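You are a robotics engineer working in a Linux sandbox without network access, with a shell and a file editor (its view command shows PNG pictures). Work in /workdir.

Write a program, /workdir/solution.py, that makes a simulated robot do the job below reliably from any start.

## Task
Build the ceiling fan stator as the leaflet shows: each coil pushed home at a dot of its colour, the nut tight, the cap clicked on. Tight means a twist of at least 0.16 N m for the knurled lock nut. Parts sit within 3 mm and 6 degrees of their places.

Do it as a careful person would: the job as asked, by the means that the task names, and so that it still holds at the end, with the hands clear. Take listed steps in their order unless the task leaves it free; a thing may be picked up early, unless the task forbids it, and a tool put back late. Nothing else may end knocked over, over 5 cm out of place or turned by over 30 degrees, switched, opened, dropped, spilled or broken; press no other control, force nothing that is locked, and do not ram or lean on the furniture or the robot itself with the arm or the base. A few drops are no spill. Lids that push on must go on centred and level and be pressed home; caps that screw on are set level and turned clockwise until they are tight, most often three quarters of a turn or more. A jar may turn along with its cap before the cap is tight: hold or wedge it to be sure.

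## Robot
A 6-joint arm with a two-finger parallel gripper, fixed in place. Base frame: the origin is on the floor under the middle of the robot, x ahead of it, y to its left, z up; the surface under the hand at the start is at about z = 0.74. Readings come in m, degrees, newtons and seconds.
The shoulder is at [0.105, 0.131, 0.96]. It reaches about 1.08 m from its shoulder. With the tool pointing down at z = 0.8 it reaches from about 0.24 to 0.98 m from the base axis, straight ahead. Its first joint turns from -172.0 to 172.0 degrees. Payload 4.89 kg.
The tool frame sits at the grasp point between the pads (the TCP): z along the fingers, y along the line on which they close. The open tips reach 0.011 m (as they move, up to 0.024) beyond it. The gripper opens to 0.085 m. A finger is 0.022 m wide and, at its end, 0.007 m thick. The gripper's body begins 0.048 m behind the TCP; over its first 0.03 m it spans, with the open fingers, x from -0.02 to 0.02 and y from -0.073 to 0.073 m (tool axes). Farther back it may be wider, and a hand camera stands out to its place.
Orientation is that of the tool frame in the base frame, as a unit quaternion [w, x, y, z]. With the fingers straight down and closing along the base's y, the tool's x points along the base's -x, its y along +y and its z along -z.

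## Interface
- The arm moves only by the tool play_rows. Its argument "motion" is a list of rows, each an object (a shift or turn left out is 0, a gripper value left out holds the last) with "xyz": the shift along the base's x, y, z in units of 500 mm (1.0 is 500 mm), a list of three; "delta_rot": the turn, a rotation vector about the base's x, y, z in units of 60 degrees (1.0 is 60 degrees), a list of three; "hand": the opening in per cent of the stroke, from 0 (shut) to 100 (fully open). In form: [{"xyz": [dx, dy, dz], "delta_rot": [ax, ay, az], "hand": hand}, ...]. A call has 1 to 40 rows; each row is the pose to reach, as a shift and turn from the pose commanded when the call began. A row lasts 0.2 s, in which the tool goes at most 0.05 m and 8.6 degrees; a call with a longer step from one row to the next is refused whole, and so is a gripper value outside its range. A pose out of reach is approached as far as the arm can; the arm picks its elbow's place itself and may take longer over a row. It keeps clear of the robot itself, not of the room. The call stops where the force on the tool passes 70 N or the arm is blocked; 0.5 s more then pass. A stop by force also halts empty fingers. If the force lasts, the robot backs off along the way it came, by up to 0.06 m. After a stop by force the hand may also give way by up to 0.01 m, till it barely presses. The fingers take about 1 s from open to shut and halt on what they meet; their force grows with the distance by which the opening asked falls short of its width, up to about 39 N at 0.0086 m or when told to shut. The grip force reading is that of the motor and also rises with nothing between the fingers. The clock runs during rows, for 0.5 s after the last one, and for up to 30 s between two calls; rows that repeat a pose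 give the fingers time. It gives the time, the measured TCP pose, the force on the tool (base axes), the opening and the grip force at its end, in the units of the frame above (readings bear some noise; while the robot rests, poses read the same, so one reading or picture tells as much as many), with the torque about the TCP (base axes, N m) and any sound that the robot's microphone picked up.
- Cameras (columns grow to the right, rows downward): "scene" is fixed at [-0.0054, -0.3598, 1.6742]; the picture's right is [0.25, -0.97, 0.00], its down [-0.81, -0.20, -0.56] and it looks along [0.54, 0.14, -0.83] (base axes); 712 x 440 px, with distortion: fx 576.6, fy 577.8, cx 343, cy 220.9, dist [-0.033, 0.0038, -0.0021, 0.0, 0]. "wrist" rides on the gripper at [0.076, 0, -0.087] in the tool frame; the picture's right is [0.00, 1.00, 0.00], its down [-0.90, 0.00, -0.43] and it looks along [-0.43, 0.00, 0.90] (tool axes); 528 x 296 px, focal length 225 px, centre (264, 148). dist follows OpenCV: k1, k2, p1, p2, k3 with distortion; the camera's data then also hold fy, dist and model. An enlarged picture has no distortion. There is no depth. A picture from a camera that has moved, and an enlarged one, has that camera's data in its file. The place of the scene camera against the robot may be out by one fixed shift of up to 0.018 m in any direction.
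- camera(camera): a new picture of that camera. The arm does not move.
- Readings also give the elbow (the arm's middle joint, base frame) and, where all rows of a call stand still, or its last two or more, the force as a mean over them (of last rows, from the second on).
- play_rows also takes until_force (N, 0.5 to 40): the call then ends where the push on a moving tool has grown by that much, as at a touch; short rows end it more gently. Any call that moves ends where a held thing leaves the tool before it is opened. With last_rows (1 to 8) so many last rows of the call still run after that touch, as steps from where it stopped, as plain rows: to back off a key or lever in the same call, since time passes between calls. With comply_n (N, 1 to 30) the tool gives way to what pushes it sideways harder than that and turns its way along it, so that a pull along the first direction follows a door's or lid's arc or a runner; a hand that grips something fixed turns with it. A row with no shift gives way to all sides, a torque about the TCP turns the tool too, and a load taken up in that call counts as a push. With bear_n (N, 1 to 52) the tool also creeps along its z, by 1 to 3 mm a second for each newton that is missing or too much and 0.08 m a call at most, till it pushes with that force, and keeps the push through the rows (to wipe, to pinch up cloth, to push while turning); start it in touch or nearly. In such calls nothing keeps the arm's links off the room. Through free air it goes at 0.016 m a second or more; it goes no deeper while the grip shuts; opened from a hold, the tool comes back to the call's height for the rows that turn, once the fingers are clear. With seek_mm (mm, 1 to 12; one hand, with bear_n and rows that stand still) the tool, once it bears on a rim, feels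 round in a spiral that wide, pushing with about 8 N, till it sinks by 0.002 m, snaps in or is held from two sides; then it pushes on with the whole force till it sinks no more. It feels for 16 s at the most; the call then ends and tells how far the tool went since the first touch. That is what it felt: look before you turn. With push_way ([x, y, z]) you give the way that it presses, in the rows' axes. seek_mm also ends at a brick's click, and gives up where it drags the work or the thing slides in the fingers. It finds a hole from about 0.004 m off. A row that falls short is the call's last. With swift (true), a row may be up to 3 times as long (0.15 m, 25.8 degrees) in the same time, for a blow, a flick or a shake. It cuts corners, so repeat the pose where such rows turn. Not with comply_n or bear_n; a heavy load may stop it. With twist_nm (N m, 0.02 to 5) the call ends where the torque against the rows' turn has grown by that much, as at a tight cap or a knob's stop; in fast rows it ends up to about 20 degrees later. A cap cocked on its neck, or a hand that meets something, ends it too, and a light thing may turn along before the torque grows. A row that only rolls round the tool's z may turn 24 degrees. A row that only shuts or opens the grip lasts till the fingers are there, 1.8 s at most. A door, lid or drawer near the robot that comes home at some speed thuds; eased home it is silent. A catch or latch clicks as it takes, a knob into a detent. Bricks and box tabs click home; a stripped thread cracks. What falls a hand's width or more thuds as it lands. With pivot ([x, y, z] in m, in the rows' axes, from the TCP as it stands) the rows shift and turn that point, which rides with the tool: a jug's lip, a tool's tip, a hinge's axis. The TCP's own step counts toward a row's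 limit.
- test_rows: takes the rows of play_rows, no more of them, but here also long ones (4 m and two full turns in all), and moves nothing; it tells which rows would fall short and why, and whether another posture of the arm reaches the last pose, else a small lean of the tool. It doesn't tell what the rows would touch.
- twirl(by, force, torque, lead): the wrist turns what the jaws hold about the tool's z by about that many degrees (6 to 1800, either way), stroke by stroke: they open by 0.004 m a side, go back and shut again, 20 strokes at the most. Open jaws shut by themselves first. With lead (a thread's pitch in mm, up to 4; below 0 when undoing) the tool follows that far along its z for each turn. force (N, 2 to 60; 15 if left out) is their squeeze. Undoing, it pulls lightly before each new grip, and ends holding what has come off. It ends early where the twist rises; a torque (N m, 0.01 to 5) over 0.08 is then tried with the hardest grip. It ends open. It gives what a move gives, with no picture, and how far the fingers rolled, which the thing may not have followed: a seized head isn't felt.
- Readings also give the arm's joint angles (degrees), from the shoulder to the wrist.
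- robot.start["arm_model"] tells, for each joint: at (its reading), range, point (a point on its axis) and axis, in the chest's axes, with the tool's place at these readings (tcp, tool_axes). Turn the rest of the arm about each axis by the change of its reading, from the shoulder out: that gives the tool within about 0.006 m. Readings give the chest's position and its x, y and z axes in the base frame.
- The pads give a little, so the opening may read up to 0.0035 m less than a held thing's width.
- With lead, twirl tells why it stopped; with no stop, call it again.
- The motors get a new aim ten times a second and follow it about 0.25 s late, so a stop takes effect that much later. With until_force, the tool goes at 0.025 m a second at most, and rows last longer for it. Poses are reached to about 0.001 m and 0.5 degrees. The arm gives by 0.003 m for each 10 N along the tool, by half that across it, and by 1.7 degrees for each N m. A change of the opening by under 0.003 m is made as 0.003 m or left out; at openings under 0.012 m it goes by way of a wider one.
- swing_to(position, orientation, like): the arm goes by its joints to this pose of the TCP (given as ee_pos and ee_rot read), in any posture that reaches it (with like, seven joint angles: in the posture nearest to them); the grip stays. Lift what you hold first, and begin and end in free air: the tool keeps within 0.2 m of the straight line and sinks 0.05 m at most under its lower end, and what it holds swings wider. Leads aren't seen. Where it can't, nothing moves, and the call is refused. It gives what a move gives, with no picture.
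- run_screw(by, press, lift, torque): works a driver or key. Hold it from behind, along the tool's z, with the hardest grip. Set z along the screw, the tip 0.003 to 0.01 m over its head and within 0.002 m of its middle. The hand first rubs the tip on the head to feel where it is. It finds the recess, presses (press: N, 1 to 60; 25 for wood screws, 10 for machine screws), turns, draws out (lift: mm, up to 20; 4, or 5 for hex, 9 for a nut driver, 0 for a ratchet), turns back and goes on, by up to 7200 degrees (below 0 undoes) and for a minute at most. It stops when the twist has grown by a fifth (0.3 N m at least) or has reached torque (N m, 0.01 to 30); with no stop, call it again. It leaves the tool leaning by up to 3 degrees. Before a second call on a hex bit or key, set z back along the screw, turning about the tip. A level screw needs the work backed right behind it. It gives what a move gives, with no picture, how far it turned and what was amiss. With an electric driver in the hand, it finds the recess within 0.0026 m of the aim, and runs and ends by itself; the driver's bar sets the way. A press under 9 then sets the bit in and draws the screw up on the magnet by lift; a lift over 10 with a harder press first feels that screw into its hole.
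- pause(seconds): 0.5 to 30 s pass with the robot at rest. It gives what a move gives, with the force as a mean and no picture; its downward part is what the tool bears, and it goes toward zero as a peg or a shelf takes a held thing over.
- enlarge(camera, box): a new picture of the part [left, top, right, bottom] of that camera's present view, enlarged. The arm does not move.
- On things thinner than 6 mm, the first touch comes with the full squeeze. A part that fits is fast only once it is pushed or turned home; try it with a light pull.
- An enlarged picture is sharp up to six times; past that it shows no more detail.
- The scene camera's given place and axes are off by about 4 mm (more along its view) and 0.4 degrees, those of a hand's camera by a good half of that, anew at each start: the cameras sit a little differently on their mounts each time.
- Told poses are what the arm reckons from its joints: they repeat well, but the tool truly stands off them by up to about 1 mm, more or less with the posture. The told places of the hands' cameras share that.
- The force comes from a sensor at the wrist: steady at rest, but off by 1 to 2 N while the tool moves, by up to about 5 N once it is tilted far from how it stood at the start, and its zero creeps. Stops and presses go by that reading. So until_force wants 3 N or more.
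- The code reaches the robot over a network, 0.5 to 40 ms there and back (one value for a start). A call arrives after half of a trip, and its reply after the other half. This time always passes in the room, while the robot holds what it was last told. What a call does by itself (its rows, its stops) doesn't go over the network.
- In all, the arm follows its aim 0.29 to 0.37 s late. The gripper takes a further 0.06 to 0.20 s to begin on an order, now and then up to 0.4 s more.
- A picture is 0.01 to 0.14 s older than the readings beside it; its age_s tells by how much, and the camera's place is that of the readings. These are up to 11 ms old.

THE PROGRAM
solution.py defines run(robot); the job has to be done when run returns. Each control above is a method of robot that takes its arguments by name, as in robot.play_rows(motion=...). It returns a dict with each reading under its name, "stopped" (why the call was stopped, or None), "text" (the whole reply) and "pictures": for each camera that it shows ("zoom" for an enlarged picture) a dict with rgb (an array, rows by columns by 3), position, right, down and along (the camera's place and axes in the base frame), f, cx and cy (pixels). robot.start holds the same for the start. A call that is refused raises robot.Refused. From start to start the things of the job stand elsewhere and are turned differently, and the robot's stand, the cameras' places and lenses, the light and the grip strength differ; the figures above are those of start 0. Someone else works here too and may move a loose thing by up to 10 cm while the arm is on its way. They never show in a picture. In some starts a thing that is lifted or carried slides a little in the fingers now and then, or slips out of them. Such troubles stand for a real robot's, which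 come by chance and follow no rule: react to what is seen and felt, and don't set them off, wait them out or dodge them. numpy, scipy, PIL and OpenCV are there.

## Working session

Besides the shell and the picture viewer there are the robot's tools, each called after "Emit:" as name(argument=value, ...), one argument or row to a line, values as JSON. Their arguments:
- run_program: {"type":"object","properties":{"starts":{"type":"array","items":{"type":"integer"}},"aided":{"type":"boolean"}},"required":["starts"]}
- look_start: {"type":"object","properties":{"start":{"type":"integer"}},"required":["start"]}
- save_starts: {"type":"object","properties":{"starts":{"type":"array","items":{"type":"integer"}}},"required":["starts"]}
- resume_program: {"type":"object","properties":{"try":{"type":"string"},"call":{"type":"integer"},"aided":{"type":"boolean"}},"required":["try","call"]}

Start 0 reads:
clock: 0.0
ee_pos: [0.5596, -0.0299, 1.1256]
ee_rot: [0.0, 0.0, 1.0, -0.001]
force: [-0.6, 0.1, 0.0]
wrist_torque: [-0.01, -0.08, 0.0]
opening: 0.0851
grip_force: 0.0
joint angles: [-18.9, -1.3, 0.0, 93.8, 92.6, 90.1, -18.9]
elbow: [0.0531, 0.0099, 1.385]
chest position: [-0.0002, 0.0001, 0.9599]
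chest axes: [[1.0, 0.0, 0.0], [0.0, 1.0, 0.0], [0.0, 0.0, 1.0]]
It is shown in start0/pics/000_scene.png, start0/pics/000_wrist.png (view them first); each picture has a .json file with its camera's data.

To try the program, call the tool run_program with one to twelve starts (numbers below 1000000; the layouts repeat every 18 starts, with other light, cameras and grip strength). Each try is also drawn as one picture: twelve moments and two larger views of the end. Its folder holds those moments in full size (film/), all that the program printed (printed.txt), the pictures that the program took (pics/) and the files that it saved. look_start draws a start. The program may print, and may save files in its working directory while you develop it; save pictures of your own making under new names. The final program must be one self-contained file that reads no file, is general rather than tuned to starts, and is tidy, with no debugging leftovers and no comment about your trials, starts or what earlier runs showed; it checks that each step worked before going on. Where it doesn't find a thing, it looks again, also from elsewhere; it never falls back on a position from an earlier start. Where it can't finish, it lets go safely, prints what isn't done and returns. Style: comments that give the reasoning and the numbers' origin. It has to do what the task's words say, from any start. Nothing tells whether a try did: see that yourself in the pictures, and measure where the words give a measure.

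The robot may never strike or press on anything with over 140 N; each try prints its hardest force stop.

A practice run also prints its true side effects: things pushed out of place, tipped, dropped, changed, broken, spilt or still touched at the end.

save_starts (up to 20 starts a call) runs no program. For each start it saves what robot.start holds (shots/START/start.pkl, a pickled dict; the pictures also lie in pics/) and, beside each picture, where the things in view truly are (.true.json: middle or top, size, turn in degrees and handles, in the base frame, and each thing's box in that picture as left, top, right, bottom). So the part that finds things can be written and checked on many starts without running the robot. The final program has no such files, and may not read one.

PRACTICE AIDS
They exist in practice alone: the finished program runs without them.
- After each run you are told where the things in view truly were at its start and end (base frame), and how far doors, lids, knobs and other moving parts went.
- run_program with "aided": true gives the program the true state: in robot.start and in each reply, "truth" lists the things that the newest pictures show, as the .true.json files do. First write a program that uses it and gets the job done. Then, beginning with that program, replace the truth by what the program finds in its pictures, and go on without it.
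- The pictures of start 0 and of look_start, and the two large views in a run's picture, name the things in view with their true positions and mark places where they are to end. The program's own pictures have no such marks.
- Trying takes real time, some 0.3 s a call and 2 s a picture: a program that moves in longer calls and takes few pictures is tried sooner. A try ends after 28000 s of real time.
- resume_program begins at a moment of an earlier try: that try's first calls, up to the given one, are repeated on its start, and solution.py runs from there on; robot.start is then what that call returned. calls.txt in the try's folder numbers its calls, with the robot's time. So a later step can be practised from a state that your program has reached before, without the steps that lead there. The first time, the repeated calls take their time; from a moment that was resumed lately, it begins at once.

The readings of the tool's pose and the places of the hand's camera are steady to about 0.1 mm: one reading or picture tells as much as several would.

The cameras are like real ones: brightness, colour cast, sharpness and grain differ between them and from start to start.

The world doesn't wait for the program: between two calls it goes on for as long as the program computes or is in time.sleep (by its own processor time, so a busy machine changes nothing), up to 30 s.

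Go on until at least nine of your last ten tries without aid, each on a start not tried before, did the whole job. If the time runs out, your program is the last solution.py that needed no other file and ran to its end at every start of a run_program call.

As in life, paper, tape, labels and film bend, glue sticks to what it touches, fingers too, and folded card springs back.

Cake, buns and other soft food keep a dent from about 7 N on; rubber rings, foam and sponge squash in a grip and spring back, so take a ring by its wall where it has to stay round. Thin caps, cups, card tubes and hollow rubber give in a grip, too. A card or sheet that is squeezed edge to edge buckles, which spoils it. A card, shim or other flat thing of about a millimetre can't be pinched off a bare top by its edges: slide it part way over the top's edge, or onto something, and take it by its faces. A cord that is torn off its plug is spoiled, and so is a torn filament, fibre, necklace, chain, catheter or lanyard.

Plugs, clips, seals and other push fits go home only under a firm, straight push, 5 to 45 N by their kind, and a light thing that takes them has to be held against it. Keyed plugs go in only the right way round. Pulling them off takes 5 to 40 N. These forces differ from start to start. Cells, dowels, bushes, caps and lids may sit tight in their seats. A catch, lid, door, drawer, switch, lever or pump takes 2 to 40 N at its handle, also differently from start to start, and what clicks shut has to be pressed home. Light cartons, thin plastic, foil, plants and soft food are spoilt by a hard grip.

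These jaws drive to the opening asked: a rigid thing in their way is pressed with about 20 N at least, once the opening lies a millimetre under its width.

```bash
cd /workdir; ls -laR . | head -50; cat start0/pics/*.json
```

```text
.:
total 16
drwxr-xr-x  4 agent agent 4096 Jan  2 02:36 .
drwxr-xr-x 22 root  root  4096 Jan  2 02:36 ..
drwxr-xr-x  2 agent agent 4096 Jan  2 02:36 pics
drwxr-xr-x  3 agent agent 4096 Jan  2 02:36 start0

./pics:
total 8
drwxr-xr-x 2 agent agent 4096 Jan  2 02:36 .
drwxr-xr-x 4 agent agent 4096 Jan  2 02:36 ..

./start0:
total 12
drwxr-xr-x 3 agent agent 4096 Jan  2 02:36 .
drwxr-xr-x 4 agent agent 4096 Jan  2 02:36 ..
drwxr-xr-x 2 agent agent 4096 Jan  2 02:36 pics

./start0/pics:
total 708
drwxr-xr-x 2 agent agent   4096 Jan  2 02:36 .
drwxr-xr-x 3 agent agent   4096 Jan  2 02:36 ..
-rw-r--r-- 1 agent agent    275 Jan  1  1970 000_scene.json
-rw-r--r-- 1 agent agent 472256 Jan  1  1970 000_scene.png
-rw-r--r-- 1 agent agent    198 Jan  1  1970 000_wrist.json
-rw-r--r-- 1 agent agent 232238 Jan  1  1970 000_wrist.png
{"position": [-0.0054, -0.3598, 1.6742], "right": [0.2453, -0.9694, 0.0], "down": [-0.8052, -0.2037, -0.5569], "along": [0.5399, 0.1366, -0.8306], "f": 576.6, "cx": 343.0, "cy": 220.9, "fy": 577.8, "dist": [-0.033, 0.0038, -0.0021, 0.0, 0], "model": "radial", "age_s": 0.102}{"position": [0.4826, -0.0295, 1.2119], "right": [-0.0006, 1.0, -0.0028], "down": [0.9025, 0.0018, 0.4307], "along": [0.4307, -0.0023, -0.9025], "f": 225.3, "cx": 264.0, "cy": 148.0, "age_s": 0.038}
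```

View /workdir/start0/pics/000_scene.png

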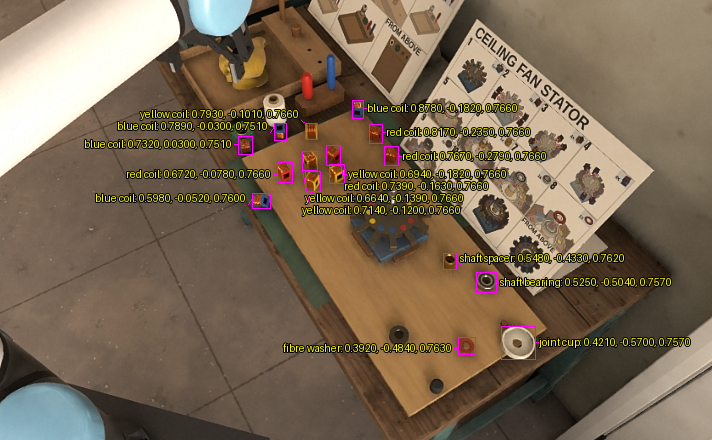

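View /workdir/start0/pics/000_wrist.png

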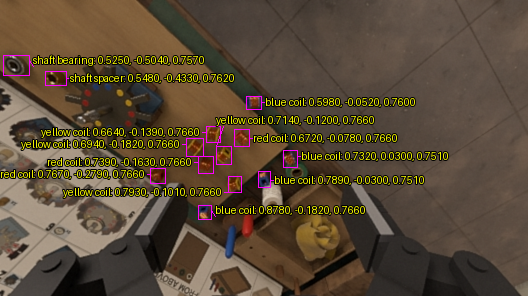

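Emit:
save_starts(
  starts=[0,1,2,3,4,5,6,7,8,9,10,11,12,13,14,15,16,17],
)

```text
shots/0: start.pkl, pics/000_scene.true.json, pics/000_wrist.true.json
shots/1: start.pkl, pics/000_scene.true.json, pics/000_wrist.true.json
shots/2: start.pkl, pics/000_scene.true.json, pics/000_wrist.true.json
shots/3: start.pkl, pics/000_scene.true.json, pics/000_wrist.true.json
shots/4: start.pkl, pics/000_scene.true.json, pics/000_wrist.true.json
shots/5: start.pkl, pics/000_scene.true.json, pics/000_wrist.true.json
shots/6: start.pkl, pics/000_scene.true.json, pics/000_wrist.true.json
shots/7: start.pkl, pics/000_scene.true.json, pics/000_wrist.true.json
shots/8: start.pkl, pics/000_scene.true.json, pics/000_wrist.true.json
shots/9: start.pkl, pics/000_scene.true.json, pics/000_wrist.true.json
shots/10: start.pkl, pics/000_scene.true.json, pics/000_wrist.true.json
shots/11: start.pkl, pics/000_scene.true.json, pics/000_wrist.true.json
shots/12: start.pkl, pics/000_scene.true.json, pics/000_wrist.true.json
shots/13: start.pkl, pics/000_scene.true.json, pics/000_wrist.true.json
shots/14: start.pkl, pics/000_scene.true.json, pics/000_wrist.true.json
shots/15: start.pkl, pics/000_scene.true.json, pics/000_wrist.true.json
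shots/16: start.pkl, pics/000_scene.true.json, pics/000_wrist.true.json
shots/17: start.pkl, pics/000_scene.true.json, pics/000_wrist.true.json
```

```bash
cd /workdir; nproc; free -g; python3 -c "import cv2, scipy, numpy, sys; print(cv2.__version__, scipy.__version__, numpy.__version__, sys.version)"; pip list 2>/dev/null | head -50
```

```text
2
               total        used        free      shared  buff/cache   available
Mem:               3           0           3           0           0           3
Swap:              0           0           0
4.12.0 1.16.1 2.3.5 3.13.15 (main, Aug  5 2026, 12:25:43) [GCC 15.3.0]
```

```bash
cd /workdir; ls -R shots/0; cat shots/0/pics/000_scene.true.json; echo; cat shots/0/pics/000_wrist.true.json; python3 -c "
import pickle
d=pickle.load(open('shots/0/start.pkl','rb'))
for k,v in d.items():
    if k!='pictures': print(k, ':', v)
for k,v in d['pictures'].items():
    print(k,{a:(b if a!='rgb' else b.shape) for a,b in v.items()})
"
```

```text
shots/0:
pics
start.pkl

shots/0/pics:
000_scene.json
000_scene.png
000_scene.true.json
000_wrist.json
000_wrist.png
000_wrist.true.json
{"time_s": 0.0, "things": [{"name": "red coil", "centre": [0.767, -0.279, 0.766], "size": [0.022, 0.022, 0.028], "yaw": 87.0, "tilt": 0, "foot_top_z": [0.752, 0.78], "box": [384, 146, 398, 165]}, {"name": "red coil", "centre": [0.817, -0.235, 0.766], "size": [0.022, 0.022, 0.028], "yaw": 82.0, "tilt": 0, "foot_top_z": [0.752, 0.78], "box": [369, 124, 382, 143]}, {"name": "yellow coil", "centre": [0.793, -0.101, 0.766], "size": [0.022, 0.022, 0.028], "yaw": -75.0, "tilt": 0, "foot_top_z": [0.752, 0.78], "box": [305, 123, 317, 139]}, {"name": "yellow coil", "centre": [0.694, -0.182, 0.766], "size": [0.022, 0.022, 0.028], "yaw": 48.0, "tilt": 0, "foot_top_z":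 [0.752, 0.78], "box": [329, 164, 344, 183]}, {"name": "blue coil", "centre": [0.732, 0.03, 0.751], "size": [0.022, 0.022, 0.028], "yaw": 118.0, "tilt": 90, "foot_top_z": [0.74, 0.762], "box": [238, 136, 252, 154]}, {"name": "blue coil", "centre": [0.789, -0.03, 0.751], "size": [0.022, 0.022, 0.028], "yaw": -121.0, "tilt": 90, "foot_top_z": [0.74, 0.762], "box": [274, 123, 286, 140]}, {"name": "red coil", "centre": [0.672, -0.078, 0.766], "size": [0.022, 0.022, 0.028], "yaw": -135.0, "tilt": 0, "foot_top_z": [0.752, 0.78], "box": [277, 162, 292, 182]}, {"name": "red coil", "centre": [0.739, -0.163, 0.766], "size": [0.022, 0.022, 0.028], "yaw": -113.0, "tilt": 0, "foot_top_z": [0.752, 0.78], "box": [326, 145, 340, 165]}, {"name": "yellow coil", "centre": [0.664, -0.139, 0.766], "size": [0.022, 0.022, 0.028], "yaw": 78.0, "tilt": 0, "foot_top_z": [0.752, 0.78], "box": [305, 171, 320, 191]}, {"name": "yellow coil", "centre": [0.714, -0.12, 0.766], "size": [0.022, 0.022, 0.028], "yaw": -45.0, "tilt": 0, "foot_top_z": [0.752, 0.78], "box": [302, 151, 317, 170]}, {"name": "blue coil", "centre": [0.878, -0.182, 0.766], "size": [0.022, 0.022, 0.028], "yaw": 7.0, "tilt": 0, "foot_top_z": [0.752, 0.78], "box": [352, 100, 363, 118]}, {"name": "blue coil", "centre": [0.598, -0.052, 0.76], "size": [0.022, 0.022, 0.028], "yaw": 87.0, "tilt": 30, "foot_top_z": [0.74, 0.779], "box": [252, 193, 270, 208]}, {"name": "joint cup", "centre": [0.421, -0.57, 0.757], "size": [0.056, 0.056, 0.011], "yaw": 126.0, "tilt": 0, "foot_top_z": [0.752, 0.763], "box": [501, 326, 535, 359]}, {"name": "shaft spacer", "centre": [0.548, -0.433, 0.762], "size": [0.023, 0.023, 0.02], "yaw": -78.0, "tilt": 0, "foot_top_z": [0.752, 0.772], "box": [443, 253, 456, 269]}, {"name": "shaft bearing", "centre": [0.525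, -0.504, 0.757], "size": [0.035, 0.035, 0.011], "yaw": -135.0, "tilt": 0, "foot_top_z": [0.752, 0.763], "box": [476, 272, 496, 292]}, {"name": "fibre washer", "centre": [0.392, -0.484, 0.763], "size": [0.028, 0.028, 0.002], "yaw": -135.0, "tilt": 0, "foot_top_z": [0.762, 0.764], "box": [458, 337, 475, 354]}]}
{"time_s": 0.0, "things": [{"name": "red coil", "centre": [0.767, -0.279, 0.766], "size": [0.022, 0.022, 0.028], "yaw": 87.0, "tilt": 0, "foot_top_z": [0.752, 0.78], "box": [150, 168, 165, 183]}, {"name": "red coil", "centre": [0.817, -0.235, 0.766], "size": [0.022, 0.022, 0.028], "yaw": 82.0, "tilt": 0, "foot_top_z": [0.752, 0.78]}, {"name": "yellow coil", "centre": [0.793, -0.101, 0.766], "size": [0.022, 0.022, 0.028], "yaw": -75.0, "tilt": 0, "foot_top_z": [0.752, 0.78], "box": [228, 176, 241, 192]}, {"name": "yellow coil", "centre": [0.694, -0.182, 0.766], "size": [0.022, 0.022, 0.028], "yaw": 48.0, "tilt": 0, "foot_top_z": [0.752, 0.78], "box": [186, 138, 203, 156]}, {"name": "blue coil", "centre": [0.732, 0.03, 0.751], "size": [0.022, 0.022, 0.028], "yaw": 118.0, "tilt": 90, "foot_top_z": [0.74, 0.762], "box": [283, 150, 297, 167]}, {"name": "blue coil", "centre": [0.789, -0.03, 0.751], "size": [0.022, 0.022, 0.028], "yaw": -121.0, "tilt": 90, "foot_top_z": [0.74, 0.762], "box": [258, 171, 270, 187]}, {"name": "red coil", "centre": [0.672, -0.078, 0.766], "size": [0.022, 0.022, 0.028], "yaw": -135.0, "tilt": 0, "foot_top_z": [0.752, 0.78], "box": [234, 129, 249, 146]}, {"name": "red coil", "centre": [0.739, -0.163, 0.766], "size": [0.022, 0.022, 0.028], "yaw": -113.0, "tilt": 0, "foot_top_z": [0.752, 0.78], "box": [198, 156, 213, 173]}, {"name": "yellow coil", "centre": [0.664, -0.139, 0.766], "size": [0.022, 0.022, 0.028], "yaw": 78.0, "tilt": 0, "foot_top_z":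 [0.752, 0.78], "box": [206, 126, 220, 142]}, {"name": "yellow coil", "centre": [0.714, -0.12, 0.766], "size": [0.022, 0.022, 0.028], "yaw": -45.0, "tilt": 0, "foot_top_z": [0.752, 0.78], "box": [216, 146, 231, 164]}, {"name": "blue coil", "centre": [0.878, -0.182, 0.766], "size": [0.022, 0.022, 0.028], "yaw": 7.0, "tilt": 0, "foot_top_z": [0.752, 0.78], "box": [198, 205, 211, 219]}, {"name": "blue coil", "centre": [0.598, -0.052, 0.76], "size": [0.022, 0.022, 0.028], "yaw": 87.0, "tilt": 30, "foot_top_z": [0.74, 0.779], "box": [246, 96, 261, 109]}, {"name": "joint cup", "centre": [0.421, -0.57, 0.757], "size": [0.056, 0.056, 0.011], "yaw": 126.0, "tilt": 0, "foot_top_z": [0.752, 0.763]}, {"name": "shaft spacer", "centre": [0.548, -0.433, 0.762], "size": [0.023, 0.023, 0.02], "yaw": -78.0, "tilt": 0, "foot_top_z": [0.752, 0.772], "box": [45, 71, 66, 85]}, {"name": "shaft bearing", "centre": [0.525, -0.504, 0.757], "size": [0.035, 0.035, 0.011], "yaw": -135.0, "tilt": 0, "foot_top_z": [0.752, 0.763], "box": [3, 55, 29, 75]}, {"name": "fibre washer", "centre": [0.392, -0.484, 0.763], "size": [0.028, 0.028, 0.002], "yaw": -135.0, "tilt": 0, "foot_top_z": [0.762, 0.764]}]}stopped : None
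text : clock: 0.0
ee_pos: [0.5596, -0.0299, 1.1256]
ee_rot: [0.0, 0.0, 1.0, -0.001]
force: [-0.6, 0.1, 0.0]
wrist_torque: [-0.01, -0.08, 0.0]
opening: 0.0851
grip_force: 0.0
joint angles: [-18.9, -1.3, 0.0, 93.8, 92.6, 90.1, -18.9]
elbow: [0.0531, 0.0099, 1.385]
chest position: [-0.0002, 0.0001, 0.9599]
chest axes: [[1.0, 0.0, 0.0], [0.0, 1.0, 0.0], [0.0, 0.0, 1.0]]
clock : 0.0
ee_pos : [0.5596, -0.0299, 1.1256]
ee_rot : [0.0, 0.0, 1.0, -0.001]
force : [-0.6, 0.1, 0.0]
wrist_torque : [-0.01, -0.08, 0.0]
opening : 0.0851
grip_force : 0.0
joint angles : [-18.9, -1.3, 0.0, 93.8, 92.6, 90.1, -18.9]
elbow : [0.0531, 0.0099, 1.385]
chest position : [-0.0002, 0.0001, 0.9599]
chest axes : [[1.0, 0.0, 0.0], [0.0, 1.0, 0.0], [0.0, 0.0, 1.0]]
arm_model : {'at': [-18.91, -1.28, 0.0, 93.82, 92.58, 90.09, -18.87], 'range': [[-170.0, 170.0], [-95.0, 112.0], [0.0, 0.0], [2.0, 164.0], [-66.0, 273.0], [-170.0, 170.0], [-175.0, 175.0]], 'point': [[0.06, 0.0, 0.0], [0.1047, 0.1306, 0.0], [0.1047, 0.1306, 0.0], [0.0533, 0.0097, 0.4249], [0.4238, -0.1172, 0.4075], [0.4649, 0.0029, 0.4075], [0.5595, -0.0297, 0.3076]], 'axis': [[0.0, 0.0, 1.0], [0.3241, 0.946, 0.0], [0.0, 0.0, 0.0], [0.3241, 0.946, 0.0], [-0.3241, -0.946, 0.0], [-0.946, 0.3241, -0.0007], [0.0001, -0.0017, -1.0]], 'slides': [False, False, False, False, False, False, False], 'tcp': [0.5595, -0.0299, 0.1656], 'tool_axes': [[-1.0, 0.0008, -0.0001], [0.0008, 1.0, -0.0017], [0.0001, -0.0017, -1.0]]}
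scene {'position': array([-0.0054, -0.3598,  1.6742]), 'right': array([ 0.2453, -0.9694,  0.    ]), 'down': array([-0.8052, -0.2037, -0.5569]), 'along': array([ 0.5399,  0.1366, -0.8306]), 'f': 576.6, 'cx': 343.0, 'cy': 220.9, 'fy': 577.8, 'dist': array([-0.033 ,  0.0038, -0.0021,  0.    ,  0.    ]), 'model': 'radial', 'age_s': 0.102, 'rgb': (440, 712, 3)}
wrist {'position': array([ 0.4826, -0.0295,  1.2119]), 'right': array([-6.0e-04,  1.0e+00, -2.8e-03]), 'down': array([0.9025, 0.0018, 0.4307]), 'along': array([ 0.4307, -0.0023, -0.9025]), 'f': 225.3, 'cx': 264.0, 'cy': 148.0, 'age_s': 0.038, 'rgb': (296, 528, 3)}
```

```bash
cd /workdir; python3 -c "
import cv2, numpy as np, pickle
ims=[pickle.load(open(f'shots/{i}/start.pkl','rb'))['pictures']['scene']['rgb'][...,::-1] for i in range(18)]
print([i.shape for i in ims])
for k in range(3):
    a=[cv2.resize(im,(712,440)) for im in ims[k*6:k*6+6]]
    cv2.imwrite(f'pics/m{k}.png',np.vstack([np.hstack(a[j*2:j*2+2]) for j in range(3)]))
"
```

```text
[(440, 712, 3), (440, 712, 3), (440, 712, 3), (440, 712, 3), (440, 712, 3), (440, 712, 3), (440, 712, 3), (440, 712, 3), (440, 712, 3), (440, 712, 3), (440, 712, 3), (440, 712, 3), (440, 712, 3), (440, 712, 3), (440, 712, 3), (440, 712, 3), (440, 712, 3), (440, 712, 3)]
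```

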